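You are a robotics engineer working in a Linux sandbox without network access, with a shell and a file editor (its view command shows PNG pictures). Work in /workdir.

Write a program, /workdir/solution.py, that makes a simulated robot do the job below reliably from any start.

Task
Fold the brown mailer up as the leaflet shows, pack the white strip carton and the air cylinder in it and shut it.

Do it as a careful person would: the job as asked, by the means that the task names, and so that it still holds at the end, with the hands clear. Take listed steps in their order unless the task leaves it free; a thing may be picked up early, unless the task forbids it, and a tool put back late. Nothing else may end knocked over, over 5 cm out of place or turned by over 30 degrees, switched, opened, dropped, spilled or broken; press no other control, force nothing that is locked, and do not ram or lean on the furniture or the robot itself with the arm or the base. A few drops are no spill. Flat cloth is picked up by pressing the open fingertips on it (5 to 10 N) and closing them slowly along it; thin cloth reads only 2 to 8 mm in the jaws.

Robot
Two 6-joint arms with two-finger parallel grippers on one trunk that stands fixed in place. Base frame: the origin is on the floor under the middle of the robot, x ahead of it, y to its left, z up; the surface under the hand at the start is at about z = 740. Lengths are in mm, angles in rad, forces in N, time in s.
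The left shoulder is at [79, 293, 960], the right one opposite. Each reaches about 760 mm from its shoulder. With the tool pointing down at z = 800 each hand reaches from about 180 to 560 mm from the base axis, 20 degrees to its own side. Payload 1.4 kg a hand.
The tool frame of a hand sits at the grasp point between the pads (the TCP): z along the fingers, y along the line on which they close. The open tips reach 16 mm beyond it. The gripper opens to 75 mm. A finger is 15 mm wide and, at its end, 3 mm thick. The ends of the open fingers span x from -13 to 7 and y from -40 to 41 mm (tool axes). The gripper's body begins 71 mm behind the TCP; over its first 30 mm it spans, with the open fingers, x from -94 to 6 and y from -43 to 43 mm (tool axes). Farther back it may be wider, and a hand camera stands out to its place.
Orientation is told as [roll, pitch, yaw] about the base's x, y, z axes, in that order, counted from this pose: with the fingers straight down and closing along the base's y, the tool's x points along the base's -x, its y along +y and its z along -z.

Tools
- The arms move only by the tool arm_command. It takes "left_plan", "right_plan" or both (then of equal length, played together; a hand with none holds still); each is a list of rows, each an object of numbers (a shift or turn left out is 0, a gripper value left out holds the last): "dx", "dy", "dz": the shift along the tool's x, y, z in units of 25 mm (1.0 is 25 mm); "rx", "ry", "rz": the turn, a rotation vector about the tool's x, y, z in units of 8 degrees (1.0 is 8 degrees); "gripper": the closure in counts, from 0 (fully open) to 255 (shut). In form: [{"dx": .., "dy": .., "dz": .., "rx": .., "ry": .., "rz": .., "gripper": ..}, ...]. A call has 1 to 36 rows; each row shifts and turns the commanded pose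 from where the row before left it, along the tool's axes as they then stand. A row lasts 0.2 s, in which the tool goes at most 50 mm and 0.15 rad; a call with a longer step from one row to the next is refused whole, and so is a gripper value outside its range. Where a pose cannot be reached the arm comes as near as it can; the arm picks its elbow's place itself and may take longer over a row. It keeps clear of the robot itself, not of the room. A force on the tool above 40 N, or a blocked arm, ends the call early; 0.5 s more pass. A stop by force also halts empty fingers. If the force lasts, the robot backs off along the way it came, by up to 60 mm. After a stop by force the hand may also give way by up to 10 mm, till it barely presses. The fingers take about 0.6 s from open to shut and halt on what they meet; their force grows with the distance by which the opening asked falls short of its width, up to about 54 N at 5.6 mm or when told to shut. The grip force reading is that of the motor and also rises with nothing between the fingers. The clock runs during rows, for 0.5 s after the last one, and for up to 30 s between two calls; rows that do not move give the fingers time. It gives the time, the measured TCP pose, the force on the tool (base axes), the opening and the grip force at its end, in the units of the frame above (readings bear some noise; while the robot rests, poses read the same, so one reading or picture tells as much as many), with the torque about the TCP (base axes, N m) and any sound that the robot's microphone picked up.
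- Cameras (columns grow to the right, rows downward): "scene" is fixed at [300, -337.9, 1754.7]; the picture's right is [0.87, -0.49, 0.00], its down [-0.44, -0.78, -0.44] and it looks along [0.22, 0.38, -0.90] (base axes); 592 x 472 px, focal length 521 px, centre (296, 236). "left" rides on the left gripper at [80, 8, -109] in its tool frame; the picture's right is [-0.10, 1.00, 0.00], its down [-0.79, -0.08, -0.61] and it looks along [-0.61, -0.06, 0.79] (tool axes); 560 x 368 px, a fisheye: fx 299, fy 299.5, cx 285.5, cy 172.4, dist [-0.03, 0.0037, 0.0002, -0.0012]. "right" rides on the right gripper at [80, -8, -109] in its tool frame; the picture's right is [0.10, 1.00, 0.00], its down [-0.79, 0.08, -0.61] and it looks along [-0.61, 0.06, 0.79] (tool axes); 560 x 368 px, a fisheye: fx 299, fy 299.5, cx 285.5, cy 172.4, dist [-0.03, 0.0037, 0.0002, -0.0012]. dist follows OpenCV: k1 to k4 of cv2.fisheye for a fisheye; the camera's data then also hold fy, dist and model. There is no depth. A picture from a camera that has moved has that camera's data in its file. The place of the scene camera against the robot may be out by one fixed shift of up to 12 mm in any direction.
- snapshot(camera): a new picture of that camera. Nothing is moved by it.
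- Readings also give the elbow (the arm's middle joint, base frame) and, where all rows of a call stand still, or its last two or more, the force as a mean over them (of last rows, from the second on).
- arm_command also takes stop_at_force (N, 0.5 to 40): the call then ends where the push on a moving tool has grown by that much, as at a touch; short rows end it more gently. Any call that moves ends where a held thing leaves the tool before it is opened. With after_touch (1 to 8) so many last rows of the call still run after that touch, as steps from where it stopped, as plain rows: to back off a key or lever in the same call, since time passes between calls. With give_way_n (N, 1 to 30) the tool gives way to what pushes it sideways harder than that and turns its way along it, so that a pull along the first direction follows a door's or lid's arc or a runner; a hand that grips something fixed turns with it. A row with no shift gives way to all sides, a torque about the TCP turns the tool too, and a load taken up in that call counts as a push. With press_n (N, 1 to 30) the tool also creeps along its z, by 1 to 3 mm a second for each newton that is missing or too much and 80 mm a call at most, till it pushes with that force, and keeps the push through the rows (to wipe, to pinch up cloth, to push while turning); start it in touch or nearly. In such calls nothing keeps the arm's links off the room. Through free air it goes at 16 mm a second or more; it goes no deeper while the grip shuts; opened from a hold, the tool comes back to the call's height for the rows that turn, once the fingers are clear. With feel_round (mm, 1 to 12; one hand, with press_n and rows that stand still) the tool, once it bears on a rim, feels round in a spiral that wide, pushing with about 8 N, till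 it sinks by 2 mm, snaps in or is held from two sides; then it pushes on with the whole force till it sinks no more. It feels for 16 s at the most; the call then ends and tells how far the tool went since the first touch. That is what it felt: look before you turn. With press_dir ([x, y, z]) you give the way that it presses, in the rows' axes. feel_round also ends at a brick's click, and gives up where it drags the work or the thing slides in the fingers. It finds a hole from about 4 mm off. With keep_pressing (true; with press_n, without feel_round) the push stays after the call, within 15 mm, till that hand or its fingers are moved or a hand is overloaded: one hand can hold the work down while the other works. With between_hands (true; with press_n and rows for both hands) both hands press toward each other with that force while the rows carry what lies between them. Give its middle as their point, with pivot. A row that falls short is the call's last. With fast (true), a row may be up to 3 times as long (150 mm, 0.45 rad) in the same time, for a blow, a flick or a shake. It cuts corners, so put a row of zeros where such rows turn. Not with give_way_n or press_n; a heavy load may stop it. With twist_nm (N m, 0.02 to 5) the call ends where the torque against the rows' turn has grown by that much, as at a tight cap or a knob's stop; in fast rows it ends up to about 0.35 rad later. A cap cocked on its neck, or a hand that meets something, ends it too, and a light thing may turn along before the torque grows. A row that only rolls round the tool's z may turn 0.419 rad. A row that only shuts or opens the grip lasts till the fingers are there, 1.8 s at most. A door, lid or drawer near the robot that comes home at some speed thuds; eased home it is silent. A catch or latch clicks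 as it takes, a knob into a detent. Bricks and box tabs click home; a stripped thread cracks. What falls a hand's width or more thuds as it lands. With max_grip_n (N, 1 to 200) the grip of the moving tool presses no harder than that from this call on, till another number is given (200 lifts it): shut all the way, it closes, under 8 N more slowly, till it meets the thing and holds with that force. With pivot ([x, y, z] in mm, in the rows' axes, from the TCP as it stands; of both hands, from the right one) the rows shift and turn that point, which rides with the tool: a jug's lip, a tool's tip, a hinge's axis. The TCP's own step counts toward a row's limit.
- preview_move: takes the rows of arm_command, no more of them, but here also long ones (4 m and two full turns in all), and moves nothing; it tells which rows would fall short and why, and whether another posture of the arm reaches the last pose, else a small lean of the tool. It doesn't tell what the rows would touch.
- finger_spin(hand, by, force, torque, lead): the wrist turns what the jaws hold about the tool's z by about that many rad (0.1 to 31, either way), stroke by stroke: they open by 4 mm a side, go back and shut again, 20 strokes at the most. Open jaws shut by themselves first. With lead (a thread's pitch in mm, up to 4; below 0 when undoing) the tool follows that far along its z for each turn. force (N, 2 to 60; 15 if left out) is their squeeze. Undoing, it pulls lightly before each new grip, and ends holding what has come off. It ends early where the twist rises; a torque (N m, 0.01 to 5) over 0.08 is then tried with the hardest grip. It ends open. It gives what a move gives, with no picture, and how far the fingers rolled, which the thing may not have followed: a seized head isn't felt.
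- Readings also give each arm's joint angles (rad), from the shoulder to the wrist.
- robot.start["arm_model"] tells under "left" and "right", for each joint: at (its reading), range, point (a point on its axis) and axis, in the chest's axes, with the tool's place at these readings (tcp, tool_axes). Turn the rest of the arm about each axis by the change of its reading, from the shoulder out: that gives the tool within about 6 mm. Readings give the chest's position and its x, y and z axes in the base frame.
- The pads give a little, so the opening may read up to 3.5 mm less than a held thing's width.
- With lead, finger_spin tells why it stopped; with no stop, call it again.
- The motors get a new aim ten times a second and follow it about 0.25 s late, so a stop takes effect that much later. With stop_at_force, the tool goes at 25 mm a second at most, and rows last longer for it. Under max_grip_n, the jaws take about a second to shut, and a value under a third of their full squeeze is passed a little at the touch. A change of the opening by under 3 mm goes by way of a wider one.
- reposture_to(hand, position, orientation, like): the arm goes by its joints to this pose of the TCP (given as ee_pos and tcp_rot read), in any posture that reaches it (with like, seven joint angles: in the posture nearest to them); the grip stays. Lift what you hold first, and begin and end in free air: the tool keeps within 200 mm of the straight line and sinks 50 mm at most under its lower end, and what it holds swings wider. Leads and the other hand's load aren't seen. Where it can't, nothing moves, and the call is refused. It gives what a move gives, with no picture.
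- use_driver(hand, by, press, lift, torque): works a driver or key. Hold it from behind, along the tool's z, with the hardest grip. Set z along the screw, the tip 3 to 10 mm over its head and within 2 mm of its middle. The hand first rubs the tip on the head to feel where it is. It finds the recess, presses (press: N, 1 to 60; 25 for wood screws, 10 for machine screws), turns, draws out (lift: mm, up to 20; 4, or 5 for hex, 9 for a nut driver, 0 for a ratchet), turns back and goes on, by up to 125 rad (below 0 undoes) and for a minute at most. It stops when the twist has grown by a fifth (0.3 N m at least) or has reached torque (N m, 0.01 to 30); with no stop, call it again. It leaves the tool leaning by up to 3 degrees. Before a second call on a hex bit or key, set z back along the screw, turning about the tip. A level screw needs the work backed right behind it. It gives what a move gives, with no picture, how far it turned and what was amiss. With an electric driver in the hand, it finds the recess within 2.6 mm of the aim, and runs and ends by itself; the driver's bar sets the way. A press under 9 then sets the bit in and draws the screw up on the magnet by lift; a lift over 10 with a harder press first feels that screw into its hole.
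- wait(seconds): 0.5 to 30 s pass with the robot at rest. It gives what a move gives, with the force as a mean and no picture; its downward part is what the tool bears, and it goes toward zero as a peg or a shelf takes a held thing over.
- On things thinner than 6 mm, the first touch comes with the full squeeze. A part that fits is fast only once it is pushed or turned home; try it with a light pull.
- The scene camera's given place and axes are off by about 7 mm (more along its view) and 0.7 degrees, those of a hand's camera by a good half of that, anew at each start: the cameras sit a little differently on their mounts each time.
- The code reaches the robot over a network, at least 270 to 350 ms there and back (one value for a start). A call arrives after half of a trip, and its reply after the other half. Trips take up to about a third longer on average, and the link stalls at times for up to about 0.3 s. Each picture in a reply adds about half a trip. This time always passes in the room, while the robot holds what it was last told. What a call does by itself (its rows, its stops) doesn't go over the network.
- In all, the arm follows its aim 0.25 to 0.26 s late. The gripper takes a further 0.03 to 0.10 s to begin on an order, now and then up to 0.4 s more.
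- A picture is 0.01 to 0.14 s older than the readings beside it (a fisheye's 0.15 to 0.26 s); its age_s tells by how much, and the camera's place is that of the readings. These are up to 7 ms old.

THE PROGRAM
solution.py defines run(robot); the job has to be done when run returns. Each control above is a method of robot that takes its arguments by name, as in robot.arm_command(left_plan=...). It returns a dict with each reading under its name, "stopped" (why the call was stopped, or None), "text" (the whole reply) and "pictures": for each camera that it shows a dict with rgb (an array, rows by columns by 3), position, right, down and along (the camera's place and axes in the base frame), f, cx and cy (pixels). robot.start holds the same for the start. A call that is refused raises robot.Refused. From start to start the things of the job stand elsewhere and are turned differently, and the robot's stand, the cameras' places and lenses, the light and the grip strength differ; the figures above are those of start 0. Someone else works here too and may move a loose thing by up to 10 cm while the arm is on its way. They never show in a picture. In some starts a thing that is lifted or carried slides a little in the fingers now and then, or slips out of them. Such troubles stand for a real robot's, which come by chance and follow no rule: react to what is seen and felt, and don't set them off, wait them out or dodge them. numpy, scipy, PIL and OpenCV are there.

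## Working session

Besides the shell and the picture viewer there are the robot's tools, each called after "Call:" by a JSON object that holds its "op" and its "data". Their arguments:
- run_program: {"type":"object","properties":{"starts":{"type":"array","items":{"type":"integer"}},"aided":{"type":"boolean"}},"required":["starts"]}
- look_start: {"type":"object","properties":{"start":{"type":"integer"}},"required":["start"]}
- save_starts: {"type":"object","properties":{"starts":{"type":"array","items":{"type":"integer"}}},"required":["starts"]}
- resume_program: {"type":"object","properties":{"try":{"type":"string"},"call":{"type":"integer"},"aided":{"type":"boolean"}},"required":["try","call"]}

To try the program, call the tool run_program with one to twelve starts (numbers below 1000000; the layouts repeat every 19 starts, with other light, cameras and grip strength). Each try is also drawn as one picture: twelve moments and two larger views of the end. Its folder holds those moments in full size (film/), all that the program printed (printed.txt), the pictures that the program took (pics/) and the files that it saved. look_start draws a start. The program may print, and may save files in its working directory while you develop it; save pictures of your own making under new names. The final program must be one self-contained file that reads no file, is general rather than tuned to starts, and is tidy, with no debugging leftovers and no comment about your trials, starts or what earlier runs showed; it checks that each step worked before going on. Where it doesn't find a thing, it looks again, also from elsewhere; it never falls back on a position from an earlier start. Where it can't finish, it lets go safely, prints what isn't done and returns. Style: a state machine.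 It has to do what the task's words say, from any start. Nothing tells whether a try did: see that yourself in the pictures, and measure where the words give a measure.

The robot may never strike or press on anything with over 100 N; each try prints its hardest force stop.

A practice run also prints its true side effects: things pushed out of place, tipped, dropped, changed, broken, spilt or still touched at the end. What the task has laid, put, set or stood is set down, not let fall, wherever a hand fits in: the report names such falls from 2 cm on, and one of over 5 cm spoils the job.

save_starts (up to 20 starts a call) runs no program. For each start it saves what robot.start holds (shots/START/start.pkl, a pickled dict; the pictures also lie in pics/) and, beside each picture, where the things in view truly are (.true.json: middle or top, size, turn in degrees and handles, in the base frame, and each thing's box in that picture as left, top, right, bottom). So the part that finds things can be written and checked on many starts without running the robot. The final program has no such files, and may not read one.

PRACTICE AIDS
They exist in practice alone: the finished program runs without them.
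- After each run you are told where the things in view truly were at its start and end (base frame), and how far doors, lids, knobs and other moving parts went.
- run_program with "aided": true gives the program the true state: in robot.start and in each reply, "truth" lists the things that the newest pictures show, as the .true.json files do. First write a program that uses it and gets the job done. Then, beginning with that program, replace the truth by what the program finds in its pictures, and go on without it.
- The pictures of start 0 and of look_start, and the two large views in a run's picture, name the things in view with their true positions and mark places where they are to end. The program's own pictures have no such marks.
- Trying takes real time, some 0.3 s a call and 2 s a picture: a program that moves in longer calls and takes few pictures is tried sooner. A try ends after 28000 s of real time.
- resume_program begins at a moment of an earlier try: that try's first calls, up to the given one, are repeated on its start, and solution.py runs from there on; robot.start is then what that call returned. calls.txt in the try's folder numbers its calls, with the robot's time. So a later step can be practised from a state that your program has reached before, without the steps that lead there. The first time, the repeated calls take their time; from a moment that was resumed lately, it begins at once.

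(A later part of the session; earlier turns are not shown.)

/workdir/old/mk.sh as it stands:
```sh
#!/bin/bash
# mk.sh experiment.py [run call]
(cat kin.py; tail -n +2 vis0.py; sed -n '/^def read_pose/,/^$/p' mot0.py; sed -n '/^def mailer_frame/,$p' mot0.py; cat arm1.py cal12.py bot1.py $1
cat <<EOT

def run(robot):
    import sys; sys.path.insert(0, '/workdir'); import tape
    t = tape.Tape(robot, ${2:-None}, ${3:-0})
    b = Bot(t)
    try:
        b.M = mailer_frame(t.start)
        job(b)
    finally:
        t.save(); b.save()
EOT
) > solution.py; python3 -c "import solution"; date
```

Call:
{"op": "run_program", "data": {"starts": [12], "aided": true}}

```text
start 12: the program ran to its end; ended at 387 s after 194 calls; force stops 0; side effects: spares box is still touched; picture: runs/034_start12/film.png
truly, at the start (base frame, mm): brown mailer middle [295.0, -13.0, 741.0], turned -88.0 degrees; white strip carton middle [498.0, -335.0, 750.0], turned -36.0 degrees; brown mailer inside top [299.0, -12.0, 743.0], turned -88.0 degrees; air cylinder middle [407.0, 323.0, 749.0], turned 85.0 degrees; green plug gauge middle [432.0, -528.0, 782.0], turned -90.0 degrees; red plug gauge middle [432.0, -458.0, 782.0], turned -90.0 degrees; yellow oil bottle middle [462.0, -602.0, 790.0], turned -90.0 degrees; brown mailer left outer wall middle [290.0, 122.0, 741.0], turned to -0.0 degrees (shut 90.0, open 0.0); brown mailer left wall top middle [289.0, 157.0, 741.0], turned to 0.0 degrees (shut 90.0, open 0.0); brown mailer left back ear middle [380.0, 116.0, 741.0], turned to 0.0 degrees (shut 90.0, open 0.0); brown mailer left inner wall middle [288.0, 191.0, 741.0], turned to 0.0 degrees (shut 90.0, open 0.0); brown mailer left front ear middle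 [202.0, 111.0, 741.0], turned to -0.0 degrees (shut 90.0, open 0.0); brown mailer back wall middle [385.0, -10.0, 741.0], turned to -0.0 degrees (shut 90.0, open 0.0); brown mailer left lid wing middle [471.0, 108.0, 741.0], turned to 0.0 degrees (shut 90.0, open 0.0); brown mailer front wall middle [204.0, -15.0, 741.0], turned to 0.0 degrees (shut 90.0, open 0.0); brown mailer lid middle [474.0, -7.0, 741.0], turned to -0.0 degrees (shut 90.0, open 0.0)
truly, at the end (base frame, mm): brown mailer middle [336.0, -34.0, 741.0], turned -87.0 degrees; white strip carton middle [499.0, -304.0, 750.0], turned -42.0 degrees; brown mailer inside top [340.0, -34.0, 743.0], turned -87.0 degrees; air cylinder middle [407.0, 323.0, 749.0], turned 85.0 degrees; brown mailer right inner wall middle [345.0, -238.0, 742.0], turned to 0.7 degrees (shut 90.0, open 0.0); brown mailer left outer wall middle [329.0, 101.0, 742.0], turned to 0.1 degrees (shut 90.0, open 0.0); brown mailer right wall top middle [344.0, -203.0, 742.0], turned to 0.5 degrees (shut 90.0, open 0.0); brown mailer back wall middle [426.0, -29.0, 741.0], turned to 0.0 degrees (shut 90.0, open 0.0); brown mailer front wall middle [245.0, -38.0, 742.0], turned to 0.1 degrees (shut 90.0, open 0.0); brown mailer left back ear middle [419.0, 97.0, 742.0], turned to 0.0 degrees (shut 90.0, open 0.0); brown mailer left front ear middle [240.0, 88.0, 742.0], turned to 0.1 degrees (shut 90.0, open 0.0); brown mailer right outer wall middle [342.0, -169.0, 742.0], turned to 0.1 degrees (shut 90.0, open 0.0); brown mailer left wall top middle [327.0, 136.0, 742.0], turned to 0.4 degrees (shut 90.0, open 0.0); brown mailer right front ear middle [253.0, -164.0, 742.0], turned to 0.0 degrees (shut 90.0, open 0.0); brown mailer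 left inner wall middle [326.0, 170.0, 742.0], turned to 0.5 degrees (shut 90.0, open 0.0); brown mailer right back ear middle [431.0, -155.0, 742.0], turned to 0.0 degrees (shut 90.0, open 0.0)
truly, parts that move: brown mailer left outer wall turns from 90 (shut) to 0 (open) degrees: -0 at the start, -0 to 10.9 on the way, 0.1 at the end; brown mailer left wall top turns from 90 (shut) to 0 (open) degrees: 0 at the start, 0 to 9.1 on the way, 0.4 at the end; brown mailer left back ear turns from 90 (shut) to 0 (open) degrees: 0 at the start, 0 to 0 on the way, 0 at the end; brown mailer left inner wall turns from 90 (shut) to 0 (open) degrees: 0 at the start, 0 to 8.4 on the way, 0.5 at the end; brown mailer left front ear turns from 90 (shut) to 0 (open) degrees: -0 at the start, -0 to 0.1 on the way, 0.1 at the end; brown mailer back wall turns from 90 (shut) to 0 (open) degrees: -0 at the start, -0 to -0 on the way, 0 at the end; brown mailer left lid wing turns from 90 (shut) to 0 (open) degrees: 0 at the start, 0 to 0 on the way, 0 at the end; brown mailer front wall turns from 90 (shut) to 0 (open) degrees: 0 at the start, 0 to 0.2 on the way, 0.1 at the end
2,-5)F(8,-6,-2)w0 Ri=6 Ro=6 Rt=6
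150 <lambda>:0 r(-6,-215,33)d(6,-6,-7)F(3,-5,0)w0 Ri=8 Ro=9 Rt=8
151 trial:14 #26 scene Ro=10
152 <lambda>:0 r(-6,-249,22)d(1,0,-3)F(2,-1,-1)w0 Ri=1 Rt=1
153 <lambda>:0 r(-6,-246,14)d(-0,-0,-2)F(1,-1,-0)w0
154 <lambda>:0 r(-6,-235,-0)d(4,4,1)F(-0,-6,4)w0 Ri=0
155 <lambda>:0 r(-6,-232,32)d(6,-2,-4)F(1,-4,1)w0 M(335,-34,3.0) Ri=6 Ro=6 Rt=6
156 <lambda>:0 r(-6,-215,33)d(7,-9,-7)F(3,-5,0)w0 Ri=7 Ro=9 Rt=8
157 trial:14 #27 scene
158 <lambda>:0 r(-6,-249,22)d(3,2,-3)F(2,-2,-2)w0 Ri=1 Rt=1
159 <lambda>:0 r(-6,-246,14)d(-1,1,-3)F(-3,0,0)w0
160 <lambda>:0 r(-6,-235,-0)d(3,3,1)F(1,-6,5)w0 Ri=0
161 <lambda>:0 r(-6,-232,32)d(1,13,1)F(2,-1,-1)w0 Ri=1 Rt=1
162 <lambda>:0 r(-6,-215,33)d(0,4,-1)F(3,-1,-1)w0
163 trial:14 #28 scene
164 <lambda>:0 r(-6,-249,22)d(2,2,-3)F(3,-1,-2)w0
165 <lambda>:0 r(-6,-243,14)d(0,0,-2)F(4,-1,-2)w0 M(336,-34,3.0)
166 <lambda>:0 r(-6,-232,-0)d(3,1,2)F(1,-7,5)w0 Li=0
167 <lambda>:0 r(-6,-229,32)d(3,-4,-6)F(6,-6,-2)w0 Ri=7 Ro=6 Rt=8
168 <lambda>:0 r(-6,-215,33)d(6,-7,-6)F(-0,-3,2)w0 Ri=8 Ro=10
169 trial:14 #29 scene
170 <lambda>:0 r(-6,-249,22)d(1,2,-3)F(-2,1,1)w0 Ri=1 Rt=0
171 <lambda>:0 r(-6,-243,14)d(1,0,-2)F(2,0,-1)w0
172 <lambda>:0 r(-6,-232,-0)d(5,0,1)F(-1,-6,4)w0
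173 <lambda>:0 r(-6,-229,32)d(5,-4,-3)F(1,-4,1)w0 Ri=7 Ro=6 Rt=8
174 <lambda>:0 r(-6,-215,33)d(9,-11,-8)F(2,-3,-3)w0 Ro=7
175 trial:14 #30 scene Ro=8
176 <lambda>:0 r(-6,-249,22)d(1,1,-4)F(2,-2,-1)w0 Ri=1 Rt=0
177 <lambda>:0 r(-6,-243,14)d(1,-1,-3)F(3,-0,-1)w0
178 <lambda>:0 r(-6,-232,-0)d(5,0,1)F(1,-7,4)w0
179 <lambda>:0 r(-6,-229,32)d(3,-4,-3)F(-1,-4,2)w0 M(336,-34,2.8) Ri=7 Ro=6 Rt=8
180 <lambda>:0 r(-6,-215,33)d(6,-10,-6)F(3,-5,1)w0 Ro=9
181 trial:14 #31 scene
182 <lambda>:0 r(-6,-249,22)d(2,0,-2)F(1,1,-2)w0 Ri=1 Rt=0
183 <lambda>:0 r(-6,-243,14)d(1,0,-3)F(2,-1,-1)w0
184 <lambda>:0 r(-6,-232,-0)d(5,1,1)F(2,-8,5)w0 Ri=0
185 <lambda>:0 r(-6,-229,32)d(5,-3,-3)F(-4,-4,2)w0 Ri=7 Ro=6 Rt=8
186 <lambda>:0 r(-6,-215,33)d(7,-10,-9)F(2,-5,-1)w0 Ro=8 Rt=7
187 trial:14 #32 scene
188 <lambda>:0 r(-6,-249,22)d(2,2,-2)F(3,-1,-2)w0 Ri=1 Rt=1
189 <lambda>:0 r(-6,-243,14)d(1,-0,-2)F(3,0,-0)w0
190 <lambda>:0 r(-6,-232,-0)d(4,0,1)F(2,-7,4)w0 Ri=0
191 <lambda>:0 r(-6,-229,32)d(4,-4,-3)F(4,-4,-1)w0 Ri=7 Ro=6 Rt=8
192 <lambda>:0 r(-6,-215,33)d(8,-10,-7)F(2,-3,1)w0 Ro=8
193 trial:14 #33 scene
194 <lambda>:0 r(-6,-249,22)d(0,2,-4)F(3,-1,-2)w0 Ri=1 Rt=0
0 [0, 8, 1, 0, 9, 10]
1 [11, 9, 9, 11, 10, 8]
2 [0, 8, 0, 11, 10, 9]
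3 [11, 10, 10, 10, 9, 8]
4 [10, 9, 0, 10, 0, 8]
```

```bash
cd /workdir; ls; ls src runs; wc -l src/*; cat mk.sh; cat src/a_geo.py src/c_box.py
```

```text
__pycache__
arm1.py
bot1.py
box.py
cal12.py
geo.py
kin.py
lib0.py
mk.sh
mont.py
mot0.py
old
p1.py
p2.py
p3.py
ph.py
pics
plan.py
runs
shots
solution.py
src
start0
tape.py
vis0.py
runs:
002_start0
003_start12
004_start12
005_start12
006_start12
007_start12
008_start12
009_start12
010_start12
011_start12
012_start12
013_start12
014_start12
015_start12
016_start12
017_start12
018_start12
019_start12
020_start12
021_start12
022_start12
023_start12
024_start12
025_start12
026_start12
027_start12
028_start12
029_start12
030_start12
031_start12
032_start12
033_start12
034_start12

src:
a_geo.py
b_arm.py
c_box.py
dev.py
e_job.py
over.py
  137 src/a_geo.py
  246 src/b_arm.py
   34 src/c_box.py
   91 src/dev.py
  267 src/e_job.py
   30 src/over.py
  805 total
#!/bin/bash
# mk.sh FIRST LAST [run call]   (- for none)
q() { [ "$1" = "-" ] && echo None || echo "'$1'"; }
(cat src/[a-y]_*.py; cat cal12.py; cat src/dev.py; [ -f src/over.py ] && cat src/over.py
echo "FIRST=$(q $1); LAST=$(q $2); RESUME=${3:+($3,$4)}${3:+ or }None") > solution.py; python3 -c "import solution"; date
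import math
import re

import cv2
import numpy as np
from scipy import ndimage
from scipy.optimize import least_squares

HANDS = ('left', 'right')
OTHER = {'left': 'right', 'right': 'left'}
SIGN = {'left': 1, 'right': -1}
TABLE = 740.0


class Trouble(Exception):
    """A step did not work."""


# ---------------------------------------------------------------- geometry

DOWN = np.diag([-1.0, 1.0, -1.0])


def sind(deg):
    return math.sin(math.radians(deg))


def cosd(deg):
    return math.cos(math.radians(deg))


def wrap(deg, period=360):
    return (deg + period / 2) % period - period / 2


def unit(v):
    v = np.asarray(v, float)
    return v / np.linalg.norm(v)


def rot(v):
    return cv2.Rodrigues(np.asarray(v, float).reshape(3, 1))[0]


def rotvec(R):
    w = np.array([R[2, 1] - R[1, 2], R[0, 2] - R[2, 0], R[1, 0] - R[0, 1]]) / 2
    s, c = np.linalg.norm(w), (np.trace(R) - 1) / 2
    if s < 1e-6:
        return w if c > 0 else cv2.Rodrigues(np.ascontiguousarray(R))[0].ravel()
    return w * math.atan2(s, c) / s


def rx(deg):
    return rot([math.radians(deg), 0, 0])


def ry(deg):
    return rot([0, math.radians(deg), 0])


def rz(deg):
    return rot([0, 0, math.radians(deg)])


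def pose(p=(0, 0, 0), R=None):
    T = np.eye(4)
    T[:3, 3] = p
    if R is not None:
        T[:3, :3] = R
    return T


def on_table(x, y, yaw):
    return pose((x, y, TABLE), rz(yaw))


def yaw_of(T):
    return math.degrees(math.atan2(T[1, 0], T[0, 0]))


def inv(T):
    return pose(-T[:3, :3].T @ T[:3, 3], T[:3, :3].T)


def apply(T, P):
    return np.asarray(P, float) @ T[:3, :3].T + T[:3, 3]


def twist(v):
    return pose(v[:3], rot(v[3:6]))


def about(point, axis, deg):
    p = np.asarray(point, float)
    R = rot(math.radians(deg) * unit(axis))
    return pose(p - R @ p, R)


def blend(A, B, s):
    return pose(A[:3, 3] + s * (B[:3, 3] - A[:3, 3]), A[:3, :3] @ rot(s * rotvec(A[:3, :3].T @ B[:3, :3])))


def gap(A, B):
    return np.linalg.norm(A[:3, 3] - B[:3, 3]), np.linalg.norm(rotvec(A[:3, :3].T @ B[:3, :3]))


def aim(heading=0, tilt=0, roll=0):
    """A hand's orientation: turned by heading, the fingers swung forward by tilt and to the left by roll."""
    return rz(heading) @ ry(-tilt) @ rx(roll) @ DOWN


def lean(deg, heading=0, tilt=0, back=0):
    """The same, with the hand then leant back toward -x and out toward +y."""
    return rx(-deg) @ ry(-back) @ aim(heading, tilt)


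def lens(picture, P):
    """Pixels of points given in the camera's own axes."""
    x, y, z = P[..., 0], P[..., 1], P[..., 2]
    if picture.get('model') == 'fisheye':
        r = np.hypot(x, y)
        a, k = np.arctan2(r, z), picture['dist']
        s = a * (1 + a * a * (k[0] + a * a * (k[1] + a * a * (k[2] + a * a * k[3])))) / np.maximum(r, 1e-9)
        return np.stack([picture['cx'] + picture['f'] * x * s, picture['cy'] + picture['fy'] * y * s], -1)
    return np.stack([picture['cx'] + picture['f'] * x / z, picture['cy'] + picture['f'] * y / z], -1)


def cam_pose(picture):
    u, _, vt = np.linalg.svd(np.array([picture['right'], picture['down'], picture['along']]).T)
    return pose(picture['position'], u @ vt)


def read_pose(reading, hand):
    a = reading[hand + '_tcp_rot']
    return pose(reading[hand + '_ee_pos'], rot([0, 0, a[2]]) @ rot([0, a[1], 0]) @ rot([a[0], 0, 0]) @ DOWN)


# ---------------------------------------------------------------- the mailer

# The mailer in its own frame: origin under the middle of the base, x toward the lid, y to the left.
CARD = 2.6
def mirrored(points):
    return [(x, -y) for x, y in reversed(points)]
def band(x0, x1, y):
    return [(x0, -y), (x1, -y), (x1, y), (x0, y)]
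def make_panels():
    """name: (parent, a point of the crease, its axis, outline), all as the blank lies flat."""
    P = {'base': (None, (0, 0), (0, 0), band(-59, 59, 103.4)),
         'front': ('base', (-59, 0), (0, 1), band(-121.5, -59, 100)),
         'back': ('base', (59, 0), (0, -1), band(59, 122, 100)),
         'lid': ('back', (122, 0), (0, -1), band(122, 237, 92)),
         'flap': ('lid', (237, 0), (0, -1), [(237, -88), (275, -88), (288, -83), (293, -70), (293, 70), (288, 83), (275, 88), (237, 88)])}
    ear = [(62, 100), (119, 100), (119, 132), (106, 155), (65, 155), (62, 152)]
    left = {'front ear': ('front', 100, [(-x, y) for x, y in reversed(ear)]),
            'back ear': ('back', 100, ear),
            'outer': ('base', 103.4, [(-59, 103.4), (59, 103.4), (59, 166.4), (-59, 166.4)]),
            'top': ('{} outer', 166.4, [(-54, 166.4), (54, 166.4), (54, 173.2), (-54, 173.2)]),
            'inner': ('{} top', 173.2, [(-54, 173.2), (54, 173.2), (54, 234.7), (-54, 234.7)]),
            'wing': ('lid', 92, [(126, 92), (229, 92), (211, 145), (174, 145), (156, 135), (140, 122), (129, 106)])}
    for side, s in (('left', 1), ('right', -1)):
        for name, (parent, y, outline) in left.items():
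            P[f'{side} {name}'] = (parent.format(side), (0, s * y), (s, 0), outline if s > 0 else mirrored(outline))
    return P
PANELS = make_panels()
def panel_poses(angles):
    T = {'base': np.eye(4)}
    for name, (parent, point, axis, _) in PANELS.items():
        if parent:
            T[name] = T[parent] @ about((*point, CARD / 2), (*axis, 0), angles.get(name, 0))
    return T
```

```bash
cd /workdir; cat src/b_arm.py
```

```text
# ---------------------------------------------------------------- the arms

JOINTS = [0, 1, 3, 4, 5, 6]
TIP = np.array([0, 0, 16.0])
OPEN = 75.0
GIVE = 1 / np.array([80, 80, 80, 10, 10, 10.0]) + [.001, .001, .001, .009, .009, .009]    # rad per N m
LINK_WEIGHTS = np.array([1.47, .98, .47, .4, .7])[:, None] * [0, 0, -9.81e-3]
# An arm's errors: joint offsets, the camera's mount, the arm's mount and the sag of each joint.
ERROR_MEAN = np.r_[np.zeros(18), np.radians([0, .07, .05, .4, 0, 0])]
ERROR_SIGMA = np.r_[.02, .02, .02, .08, .04, .08, 3, 3, 7, .006, .006, .006, 20, 20, 10, .012, .012, .003,
                    np.radians([.01, .04, .06, .15, .15, .1])]


class Chain:
    """Kinematics of one arm, in the base frame."""

    def __init__(self, model, chest):
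        self.q0 = np.array(model['at'])[JOINTS]
        self.lo, self.hi = np.array(model['range'])[JOINTS].T
        self.points = np.array(model['point'])[JOINTS] + chest
        self.axes = np.array([unit(model['axis'][j]) for j in JOINTS])
        u, _, vt = np.linalg.svd(np.array(model['tool_axes']).T)
        self.tool = pose(np.array(model['tcp']) + chest, u @ vt)

    def frames(self, q):
        R, t = np.eye(3), np.zeros(3)
        points, axes = [], []
        for p, a, d in zip(self.points, self.axes, q - self.q0):
            points.append(R @ p + t)
            axes.append(R @ a)
            S = rot(a * d)
            t = t + R @ (p - S @ p)
            R = R @ S
        return pose(t, R) @ self.tool, np.array(points), np.array(axes)

    def fk(self, q):
        return self.frames(q)[0]

    def ik(self, T, at, q, lo, hi):
        """Joint angles for a pose, and what is left over (mm, rad). At a joint's end the point `at` counts most."""
        q, goal = np.clip(q, lo, hi), apply(T, at)
        for _ in range(40):
            F, points, axes = self.frames(q)
            P = apply(F, at)
            e = np.r_[goal - P, 40 * rotvec(T[:3, :3] @ F[:3, :3].T)]
            J = np.vstack([np.cross(axes, P - points).T, 40 * axes.T])
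            for _ in range(3):
                d = np.linalg.solve(J.T @ J + 10 * np.eye(6), J.T @ e)
                stuck = (q <= lo) & (d < 0) | (q >= hi) & (d > 0)
                if not stuck.any():
                    break
                J[:, stuck] = 0
            if np.abs(d).max() < 5e-5:
                break
            q = np.clip(q + d * min(1.0, 0.3 / np.abs(d).max()), lo, hi)
        return q, (np.linalg.norm(e[:3]), np.linalg.norm(e[3:]) / 40)


class Model:
    """Where a hand and its camera truly are for given joint readings."""

    def __init__(self, start, hand):
        self.chain = Chain(start['arm_model'][hand], np.array(start['chest position']))
        self.lens = inv(read_pose(start, hand)) @ cam_pose(start['pictures'][hand])
        self.root = pose(self.chain.points[0])
        self.error = ERROR_MEAN.copy()

    def load(self, q):
        F, points, axes = self.chain.frames(q)
        centres = np.vstack([(points[1:5] + points[2:6]) / 2, apply(F, [-35, 0, -85])])
        return np.array([np.cross(centres[max(j - 1, 0):] - points[j], LINK_WEIGHTS[max(j - 1, 0):]).sum(0) @ axes[j]
                         for j in range(6)])

    def mount(self, e):
        return self.root @ twist(e[12:18]) @ inv(self.root)

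    def tool(self, q, e=None, load=None):
        e = self.error if e is None else e
        load = self.load(q) if load is None else load
        return self.mount(e) @ self.chain.fk(q + e[:6] + e[18:] * load)

    def camera(self, e=None):
        return self.lens @ twist((self.error if e is None else e)[6:12])

    def solve(self, way, q):
        """Joint readings that truly bring the hand to the way, and by how much they miss it (mm, rad)."""
        c, e = self.chain, self.error
        shift = e[:6] + e[18:] * self.load(q)
        q, miss = c.ik(inv(self.mount(e)) @ way.T, way.at, q + shift, c.lo + shift + .03, c.hi + shift - .03)
        return q - e[:6] - e[18:] * self.load(q - shift), miss

    def command(self, way, q):
        """The pose to ask for so that the soft arm comes to the way and pushes there as it says."""
        q, miss = self.solve(way, q)
        F, points, axes = self.chain.frames(q)
        torque = np.cross(axes, apply(F, way.at) - points) @ way.push / 1000
        return q, self.chain.fk(q + torque * GIVE), miss


class Way:
    """A hand's pose, told by the place P of its point `at`, with the push of that point and the jaws' width."""

    def __init__(self, P, R, at=TIP, push=(0, 0, 0), width=None):
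        self.P, self.at, self.push = (np.array(v, float) for v in (P, at, push))
        self.R, self.width = R, width

    @property
    def T(self):
        return pose(self.P - self.R @ self.at, self.R)

    def but(self, **changes):
        return Way(**{**self.__dict__, **changes})

    def shifted(self, x=0, y=0, z=0):
        return self.but(P=self.P + (x, y, z))

    def moved(self, X):
        return Way(apply(X, self.P), X[:3, :3] @ self.R, self.at, X[:3, :3] @ self.push, self.width)

    def sided(self, hand):
        """The way itself for the left hand, its mirror image for the right."""
        S = np.diag([1.0, SIGN[hand], 1])
        return Way(S @ self.P, S @ self.R @ S, S @ self.at, S @ self.push, self.width)

    def toward(self, other, s):
        at = self.at + s * (other.at - self.at)
        a, b = apply(self.T, at), apply(other.T, at)
        return Way(a + s * (b - a), self.R @ rot(s * rotvec(self.R.T @ other.R)), at,
                   self.push + s * (other.push - self.push), other.width)


class Arms:
    """Moves the hands through ways given in the base frame."""

    def __init__(self, robot):
        self.robot, self.reading = robot, robot.start
        self.model = {h: Model(robot.start, h) for h in HANDS}
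        self.way, self.q, self.asked = {}, {}, {}
        for h in HANDS:
            self.sync(h)

    def joints(self, hand):
        return np.array(self.reading[hand + '_joint angles'])[JOINTS]

    def tool(self, hand):
        return self.model[hand].tool(self.joints(hand))

    def width(self, hand):
        return self.reading[hand + '_width']

    def lag(self, hand):
        """How far the hand's point is from where it was sent."""
        way = self.way[hand]
        return way.P - apply(self.tool(hand), way.at)

    def sync(self, hand):
        T = self.tool(hand)
        self.way[hand], self.q[hand] = Way(apply(T, TIP), T[:3, :3]), self.joints(hand)
        self.asked[hand] = read_pose(self.reading, hand)

    def span(self, hand, P):
        """The distance of points from the arm's upright first axis."""
        return np.linalg.norm((P - self.model[hand].root[:3, 3])[..., :2], axis=-1)

    def stance(self, hand, P, heading=None):
        """A hand's easy orientation at P: upright when near, leaning toward its shoulder when far."""
        out = P - self.model[hand].root[:3, 3]
        bearing = math.degrees(math.atan2(out[1], out[0]))
        tilt = np.clip((self.span(hand, P) - 410) / 4, 0, 50)
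        return rz(bearing) @ ry(-tilt) @ aim(-bearing / 2 if heading is None else heading - bearing)

    def reaches(self, hand, way):
        miss = self.model[hand].solve(way, self.q[hand])[1]
        return miss[0] < 1 and miss[1] < .01

    def rows(self, paths, step, turn):
        """For each hand the (way, joints, pose to ask for) of every row; the hands take each leg together."""
        rows = {h: [(self.way[h], self.q[h], self.asked[h])] for h in paths}
        for k in range(max(map(len, paths.values()))):
            legs = {h: (rows[h][-1][0], path[min(k, len(path) - 1)]) for h, path in paths.items()}
            count = 1
            for h, (a, b) in legs.items():
                far, angle = gap(rows[h][-1][2], self.model[h].command(b, rows[h][-1][1])[1])
                count = max(count, np.linalg.norm(apply(a.T, b.at) - b.P) / step, gap(a.T, b.T)[1] / turn,
                            far / 42, angle / .13, np.linalg.norm(a.push - b.push) / 4)
            count = math.ceil(count - 1e-6)
            for i in range(count):
                ends, parts = {}, 1
                for h, (a, b) in legs.items():
                    way = a.toward(b, (i + 1) / count)
                    q, asked, miss = self.model[h].command(way, rows[h][-1][1])
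                    self.missed(h, miss)
                    far, angle = gap(rows[h][-1][2], asked)
                    ends[h], parts = (way, q, rows[h][-1][2], asked), max(parts, int(max(far / 49, angle / .148)) + 1)
                for h, (way, q, before, asked) in ends.items():
                    rows[h] += [(way, q, blend(before, asked, (j + 1) / parts)) for j in range(parts)]
        return {h: r[1:] for h, r in rows.items()}

    def missed(self, hand, miss):
        if miss[0] > 15 or miss[1] > .5:
            raise Trouble(f'a pose is out of the {hand} arm\'s reach')

    def go(self, paths, step=35, turn=0.12, rest=0, retries=2, **options):
        rows = self.rows(paths, step, turn)
        rows = {h: r + r[-1:] * rest for h, r in rows.items()}
        for first in range(0, max(map(len, rows.values())), 36):
            plans = {h + '_plan': [self.row(h, *row) for row in rows[h][first:first + 36]] for h in rows}
            self.reading = self.robot.arm_command(**plans, **options)
            why = self.reading['stopped'] or ('out of reach' if any('out of reach' in key for key in self.reading) else '')
            if not why:
                continue
            pressing = {h: way for h, way in self.way.items() if h not in rows and f'({h} hand)' in why and way.push[2] < -10}
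            for h in (*rows, *pressing):
                self.sync(h)
            number = re.search(r'row (\d+)', why)
            if not (pressing and number and retries):
                raise Trouble(f'a move was cut short ({why})')
            # The hand that pins the work was jolted and has let up: it presses again, then the move goes on.
            self.go({h: [way.but(push=(0, 0, 0)), way] for h, way in pressing.items()}, step=6, retries=0)
            done = first + max(int(number[1]) - 3, 0)
            return self.go({h: [row[0] for row in r[done:]] for h, r in rows.items()}, step, turn, 0, retries - 1, **options)

    def row(self, hand, way, q, asked):
        D = inv(self.asked[hand]) @ asked
        v = np.r_[D[:3, 3] / 25, rotvec(D[:3, :3]) / math.radians(8)]
        row = dict(zip(('dx', 'dy', 'dz', 'rx', 'ry', 'rz'), v.round(5).tolist()))
        if way.width is not None:
            row['gripper'] = round(255 * (1 - way.width / OPEN))
        self.way[hand], self.q[hand], self.asked[hand] = way, q, asked
        return row

    def anchor(self):
        """Sets the commanded poses anew, as they creep over many relative steps. The hands must be in free air."""
        for h in HANDS:
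            R = self.asked[h][:3, :3] @ DOWN
            angles = [math.atan2(R[2, 1], R[2, 2]), -math.asin(R[2, 0]), math.atan2(R[1, 0], R[0, 0])]
            try:
                self.reading = self.robot.reposture_to(hand=h, position=self.asked[h][:3, 3].tolist(), orientation=angles,
                                                       like=self.reading[h + '_joint angles'])
            except self.robot.Refused:
                pass

    def wait(self, seconds):
        self.reading = self.robot.wait(seconds=seconds)
```

```bash
cd /workdir; cat src/e_job.py
```

```text
# ---------------------------------------------------------------- the job

SIDEWAYS = (335, -60, 90)      # where the mailer lies while its front and back walls are raised
STRAIGHT = (370, 0, 0)         # and where it stands from then on


def on_wall(x, hinge, angle, r, R, push=0, off=3, **rest):
    """The fingertip on the outside of a wall that stands at that angle on the crease y = hinge."""
    along = np.array([0, cosd(angle), sind(angle)])
    out = np.array([0, sind(angle), -cosd(angle)])
    return Way((x, hinge, CARD / 2) + r * along + off * out, R, push=-push * out, **rest)


def on_panel(name, point, angles, R, push=0, off=3, **rest):
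    """The fingertip on the outside of a panel, at a point that is told as the blank lies flat."""
    T = panel_poses(angles)[name]
    return Way(apply(T, (*point, -off)), R, push=push * T[:3, 2], **rest)


class Job:
    def __init__(self, robot):
        self.arms = Arms(robot)
        self.box, self.angles = np.eye(4), {}

    @property
    def frame(self):
        """The mailer's frame, turned by quarters to lie about as the robot's does."""
        return self.box @ pose(R=rz(-90 * round(yaw_of(self.box) / 90)))

    def move(self, paths, **how):
        """Takes hands through ways that are given for the left hand in the working frame."""
        self.arms.go({h: [w.sided(h).moved(self.frame) for w in ways] for h, ways in paths.items()}, **how)

    def here(self, hand):
        return self.arms.way[hand].moved(inv(self.frame)).sided(hand)

    def see(self):
        true_see(self)

    def survey(self):
        self.see()
        return 'turn_blank'

    def drag(self, goal):
        """Slides the flat blank toward the goal under two fingertips, set far apart on small panels."""
        spots = [(x, s * y, CARD) for x, y in ((-90, 127), (0, 135), (90, 127), (185, 115), (265, 0), (-90, 0)) for s in (1, -1)]
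        for share in (1, .7, .5, .3):
            stops = [blend(self.box, goal, s) for s in np.linspace(0, share, 7)]
            tracks = [np.array([apply(T, spot) for T in stops]) for spot in spots]
            handy = {h: [t for t in tracks if t[:, 0].min() > 268 and self.arms.span(h, t).max() < 530] for h in HANDS}
            pairs = [((a - b)[:, 1].min(), a, b) for a in handy['left'] for b in handy['right']]
            apart, *pair = max(pairs, key=lambda p: p[0], default=(0,))
            if apart > 190:
                break
        else:
            raise Trouble('the blank lies out of reach')
        ways = {h: [Way(P, self.arms.stance(h, P), push=2.5 * unit(v + 1e-6) + (0, 0, -4.5), width=0)
                    for P, v in zip(track, np.gradient(track, axis=0))] for h, track in zip(HANDS, pair)}
        both = lambda k, *legs: {h: [ways[h][k].shifted(z=z).but(push=(0, 0, -f)) for z, f in legs] for h in HANDS}
        self.arms.go(both(0, (45, 0), (10, 0)))
        self.arms.go(both(0, (0, 0), (0, 4.5)), step=6)
        self.arms.go(ways, step=16, turn=.08)
        self.arms.go(both(-1, (0, 4), (0, 0), (10, 0), (45, 0)), step=15)
        self.box = stops[-1]

    def turn_blank(self):
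        x, y, yaw = SIDEWAYS
        left = yaw - yaw_of(self.box)
        if abs(left) < 5 and np.hypot(*(self.box[:2, 3] - (x, y))) < 12:
            self.arms.anchor()
            return 'back_wall'
        stages = max(1, math.ceil(abs(left) / 62))
        goal = blend(self.box, on_table(x, y, yaw), 1 / stages)
        self.drag(goal)
        self.see()
        return 'turn_blank'

    def get_under(self, hand, x, y):
        """Lifts the flat edge at y by pressing a fingertip against it, and leans the finger in under it."""
        way = lambda dy, z, out, heading, tilt, *push: Way((x, y + dy, z), lean(out, heading, tilt), (6.5, -3, 16), (0, *push), 0)
        self.move({hand: [way(11, 14, 14, 6, 0, 0, 0)]}, rest=1)
        self.move({hand: [way(7, 0, 14, 6, 0, 0, -2)]}, step=5)
        self.move({hand: [way(0, 0, 14, 6, 0, -5, -1)]}, step=3)
        self.move({hand: [way(0, 5, 14, 6, -8, -6, 0), way(0, 10, 14, 6, -25, -6, 0)]}, step=2, turn=.06)
        self.move({hand: [way(0, 16, 28, 4, -25, -5, 0), way(-1, 22, 42, 0, -25, -4, 0)]}, turn=.07)
        self.move({hand: [way(-3, 32, 54, -15, -22, -3, 0)]}, turn=.07)

    def back_wall(self):
        x = -10
        hold = Way((-15, 20, CARD), lean(55), (0, 3, 16), width=0)
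        self.move({'left': [Way((x, 300, 90), lean(14), width=0), Way((x, 304, 30), lean(14, 6))],
                   'right': [hold.but(P=(-15, 80, 70), R=lean(35)), hold.shifted(z=14)]}, rest=1)
        self.move({'right': [hold, hold.but(push=(0, 0, -16))]}, step=5)
        #@ back=1
        self.get_under('left', x, 293)
        #@ back=14, lid=11, flap=3
        self.move({'left': [Way((x, 278, 40), lean(64, -10, -15), push=(0, -1, 0)), Way((x, 262, 56), lean(72, -3, -5)), Way((x, 245, 72), lean(77))]}, step=8, turn=.08)
        nose = (0, -23, 16)
        #@ back=16, lid=12, flap=3
        self.move({'left': [Way((x, 230, 68), lean(76), nose, width=40)]}, step=5, rest=1)
        #@ back=20, lid=13, flap=1
        self.move({'left': [Way((x, 185, 56), lean(73), nose)]}, step=10)
        #@ back=27, lid=14, flap=0
        self.move({'left': [Way((x, 188, 34), lean(73), width=0), Way((x, 150, 30), lean(73))]}, step=10)
        self.arms.robot.snapshot(camera='scene')
        #@ back=38, lid=10, flap=0
        self.move({'left': [on_wall(x, 59, 38, 52, lean(74), 1)]}, step=10)
        push = lambda *steps: [on_wall(x, 59, a, 52, lean(l), f) for a, l, f in steps]
        #@ back=60, lid=3
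        self.move({'left': push((48, 73, 3), (60, 68, 4))}, step=8)
        #@ back=100
        self.move({'left': push((75, 60, 5), (88, 52, 5.5), (100, 45, 6))}, step=8)
        #@ back=140
        self.move({'left': push((115, 35, 7), (128, 25, 8), (140, 15, 12))}, step=8)
        self.arms.robot.snapshot(camera='scene')
        self.arms.wait(8)
        #@ back=84
        self.move({'left': push((125, 25, 4), (105, 40, 2), (84, 50, 0)) + [Way((x, 90, 55), lean(50))]}, step=12)
        self.angles['back'] = 83
        self.see()
        return 'front_wall'

    def front_wall(self):
        x = -32
        hold = Way((45, 10, CARD), lean(0, 0, 3), width=0)
        self.move({'left': [Way((-25, 170, 110), lean(25)), Way((-40, 170, 215), lean(10, 0, 20)), Way((-20, 120, 258), lean(10, 0, 35)),
                            Way((10, 10, 258), lean(20, 0, 35)), Way((20, 10, 110), lean(0, 0, 10))],
                   'right': [Way((-15, 30, 25), lean(50)), Way((x, 120, 50), lean(50)), Way((x, 140, 18), lean(64))]})
        # The left hand's body pushes the lid over, which tips the front edge off the table.
        self.move({'left': [Way((10, 130, 95), lean(0, 0, 10))]}, step=12, rest=2)
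        self.arms.robot.snapshot(camera='scene')
        self.arms.robot.snapshot(camera='right')
        self.move({'right': [Way((x, 94, 18), lean(64))]}, step=10)
        self.move({'left': [Way((30, 20, 100), lean(0, 0, 8)), hold.shifted(z=24)]}, step=20)
        self.arms.robot.snapshot(camera='scene')
        #@ front=30
        self.move({'left': [hold, hold.but(push=(0, 0, -16))], 'right': [Way((x, 94, 18), lean(64), push=(0, -1.5, 1))]}, step=6)
        self.arms.robot.snapshot(camera='right')
        push = lambda *steps: [on_wall(x, 59, a, r, lean(l, 0, t), f) for a, r, l, t, f in steps]
        #@ front=90
        self.move({'right': push((48, 48, 62, 0, 3), (70, 52, 60, 8, 4), (90, 52, 58, 12, 5))}, step=8, turn=.08)
        self.arms.robot.snapshot(camera='scene')
        #@ front=140
        self.move({'right': push((110, 52, 56, 12, 5.5), (126, 52, 53, 12, 7), (140, 52, 50, 12, 10))}, step=8)
        self.arms.robot.snapshot(camera='scene')
        self.arms.wait(8)
        #@ front=84
        self.move({'right': push((125, 52, 52, 12, 4), (105, 52, 52, 10, 2), (84, 52, 50, 8, 0)) + [Way((x, 95, 62), lean(45))]}, step=12)
        self.angles['front'] = 83
        self.see()
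        return 'turn_back'

    def carry(self, goal, heading):
        """Takes the mailer by its front wall and slides it to the goal."""
        slant = 90 - self.angles['front']
        grip = Way((-59 - 38 * sind(slant), 0, 38), ry(-slant) @ aim(heading), width=40).moved(self.box)
        self.arms.go({'right': [grip.shifted(z=55), grip]}, rest=1)
        self.arms.go({'right': [grip.but(width=0)]}, rest=3, max_grip_n=20)
        move = goal @ inv(self.box)
        #@ M=goal
        self.arms.go({'right': [grip.but(width=0).moved(blend(self.box, goal, s) @ inv(self.box)) for s in np.linspace(0, 1, 5)[1:]]}, step=15, turn=.08)
        self.box = goal
        self.arms.go({'right': [grip.moved(move)]}, rest=1)
        self.arms.go({'right': [grip.moved(move).shifted(z=55)]})

    def turn_back(self):
        """Turns the mailer by its front wall till the lid is on the far side."""
        self.move({'left': [self.here('left').but(push=(0, 0, 0)), Way((35, 5, 130), lean(0, 0, 15)), Way((10, 10, 258), lean(20, 0, 35)), Way((-20, 120, 258), lean(10, 0, 35)),
                            Way((-60, 330, 200), lean(0, 0, 10))],
                   'right': [Way((-10, 140, 95), lean(25))]})
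        self.move({'left': [Way((-10, 170, 120), lean(60))]})
        self.move({'left': [Way((-10, 55, 120), lean(60))]}, step=12)
        self.arms.robot.snapshot(camera='scene')
        self.move({'left': [Way((-10, 35, 115), lean(60))]}, step=12)
        self.arms.robot.snapshot(camera='scene')
        self.move({'left': [Way((-10, 170, 120), lean(60)), Way((-60, 330, 200), lean(0, 0, 10))]}, step=20)
        self.see()
        self.carry(blend(self.box, on_table(*STRAIGHT), .5), -90)
        self.arms.go({'right': [Way((-115, 0, 95), aim(0)).moved(self.box), Way((-65, 0, 95), aim(90)).moved(self.box)]})
        self.see()
        self.carry(on_table(*STRAIGHT), 90)
        self.see()
        return 'ears'

    def rise(self, hand):
        """Takes a hand out of the box and to its own side."""
        now = self.here(hand).but(push=(0, 0, 0))
        return [now, now.but(P=(now.P[0] - 10, now.P[1] + 15, max(95, now.P[2]))), Way((-40, 200, 130), lean(20, 0, 15))]

    def hold(self, hand):
        """Pins the base to the table."""
        way = Way((-14, 8, CARD), lean(23, 0, 25), (6.5, 3, 16), width=0)
        self.move({hand: [way.but(P=(-30, 150, 110)), way.but(P=(-20, 40, 90)), way.shifted(z=14)]})
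        self.move({hand: [way, way.but(push=(0, 0, -16))]}, step=5)

    def front_ear(self, hand):
        at = lambda a, out, heading, back, f, off=4: on_panel('left front ear', (-83, 142), {**self.angles, 'left front ear': a}, lean(out, heading, 0, back), f, off, width=0)
        first = at(0, 10, 68, 20, 0, 18)
        self.move({hand: [first.shifted(z=70), first]})
        #@ **{hand + ' front ear': 70}
        self.move({hand: [at(0, 10, 68, 20, 0), at(35, 15, 58, 18, 1), at(70, 25, 35, 16, 2)]}, step=9)
        #@ **{hand + ' front ear': 140}
        self.move({hand: [at(95, 32, 15, 18, 2.5), at(120, 38, 0, 18, 3), at(140, 42, 0, 16, 4.5)]}, step=9)
        self.arms.robot.snapshot(camera='scene')
        self.arms.wait(7)
        #@ **{hand + ' front ear': 83}
        self.move({hand: [at(110, 40, 0, 18, 1), at(83, 40, 0, 18, 0, 10), at(83, 45, 0, 10, 0, 60).shifted(z=10)]}, step=15)

    def back_ear(self, hand):
        at = lambda a, out, tilt, f, off=6: on_panel('left back ear', (86, 142), {**self.angles, 'left back ear': a}, lean(out, 0, tilt), f, off, width=0)
        first = at(0, 62, -8, 0, 20)
        self.move({hand: [first.shifted(-60, 50, 15), first.shifted(0, 45, 10), first]})
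        #@ **{hand + ' back ear': 70}
        self.move({hand: [at(0, 62, -8, 0), at(35, 62, 0, 1), at(70, 62, 12, 2)]}, step=9)
        #@ **{hand + ' back ear': 140}
        self.move({hand: [at(95, 62, 24, 2.5), at(120, 60, 30, 3), at(140, 63, 32, 4.5)]}, step=9)
        self.arms.robot.snapshot(camera='scene')
        self.arms.wait(7)
        #@ **{hand + ' back ear': 83}
        self.move({hand: [at(110, 60, 30, 1), at(83, 55, 20, 0, 12), at(83, 45, 15, 0, 60).shifted(-20, 0, 15)]}, step=15)

    def ears(self):
        for hand in ('right', 'left'):
            self.move({h: self.rise(h) for h in HANDS})
            self.hold(OTHER[hand])
            self.front_ear(hand)
            self.back_ear(hand)
            self.see()
        return 'side_walls'

    def side_wall(self, hand):
        x = -6
        self.move({hand: [Way((x, 240, 50), lean(14), width=0)]})
        #@ **{hand + ' outer': 9, hand + ' top': 5, hand + ' inner': 5}
        self.get_under(hand, x, 234.7)
        #@ **{hand + ' outer': 27, hand + ' top': 8, hand + ' inner': 8}
        self.move({hand: [Way((x, 215, 33), lean(64, -8, -12), push=(0, -1, 0)), Way((x, 190, 31), lean(69), push=(0, -1, 0)), Way((x, 160, 30), lean(69), push=(0, -1.5, 0))]}, step=8, turn=.08)
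        self.arms.robot.snapshot(camera='scene')
        #@ **{hand + ' outer': 75, hand + ' top': 3, hand + ' inner': 3}
        self.move({hand: [on_wall(x, 103.4, a, r, lean(l), f) for a, r, l, f in ((40, 50, 70, 2), (58, 48, 73, 2.5), (75, 45, 78, 3))]}, step=8)
        self.arms.robot.snapshot(camera='scene')
        roll = lambda out, tilt, width, z, *push: Way((x, 105.5, z), lean(out, 0, tilt), (0, width / 2, 16), (0, *push), width)
        #@ **{hand + ' outer': 90, hand + ' top': 8, hand + ' inner': 8}
        self.move({hand: [roll(82, 5, 50, 42, -3.5, 0).shifted(y=10), roll(82, 8, 50, 42, -4, 0)]}, step=6)
        self.arms.robot.snapshot(camera='scene')
        #@ **{hand + ' top': 38, hand + ' inner': 36}
        self.move({hand: [roll(60, 18, 50, 42, -4, -1), roll(40, 25, 50, 42, -3.5, -2)]}, turn=.08)
        self.arms.robot.snapshot(camera='scene')
        #@ **{hand + ' top': 66, hand + ' inner': 64}
        self.move({hand: [roll(20, 28, 50, 40, -3, -2.5), roll(8, 28, 48, 34, -2.5, -3)]}, turn=.08)
        self.arms.robot.snapshot(camera='scene')
        #@ **{hand + ' top': 90, hand + ' inner': 90}
        self.move({hand: [roll(5, 28, w, z, -2.5, f) for w, z, f in ((40, 30, -3), (32, 27, -2.5), (24, 25, -2), (16, 25, -1), (8, 25, 0))]}, max_grip_n=30)
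        self.arms.robot.snapshot(camera='scene')
        self.move({hand: [roll(5, 28, 8, 25, -1, 0).but(width=3)]}, rest=3)
        self.move({hand: [roll(5, 28, 8, 25, 0, 0).but(width=28)]}, rest=2)
        self.move({hand: [roll(5, 28, 8, 90, 0, 0).shifted(x=-10).but(width=28)]})

    def side_walls(self):
        self.side_wall('left')
        self.see()
        self.move({h: self.rise(h) for h in HANDS})
        self.hold('left')
        self.side_wall('right')
        self.move({h: self.rise(h) for h in HANDS})
        self.see()
        return 'pack'
```

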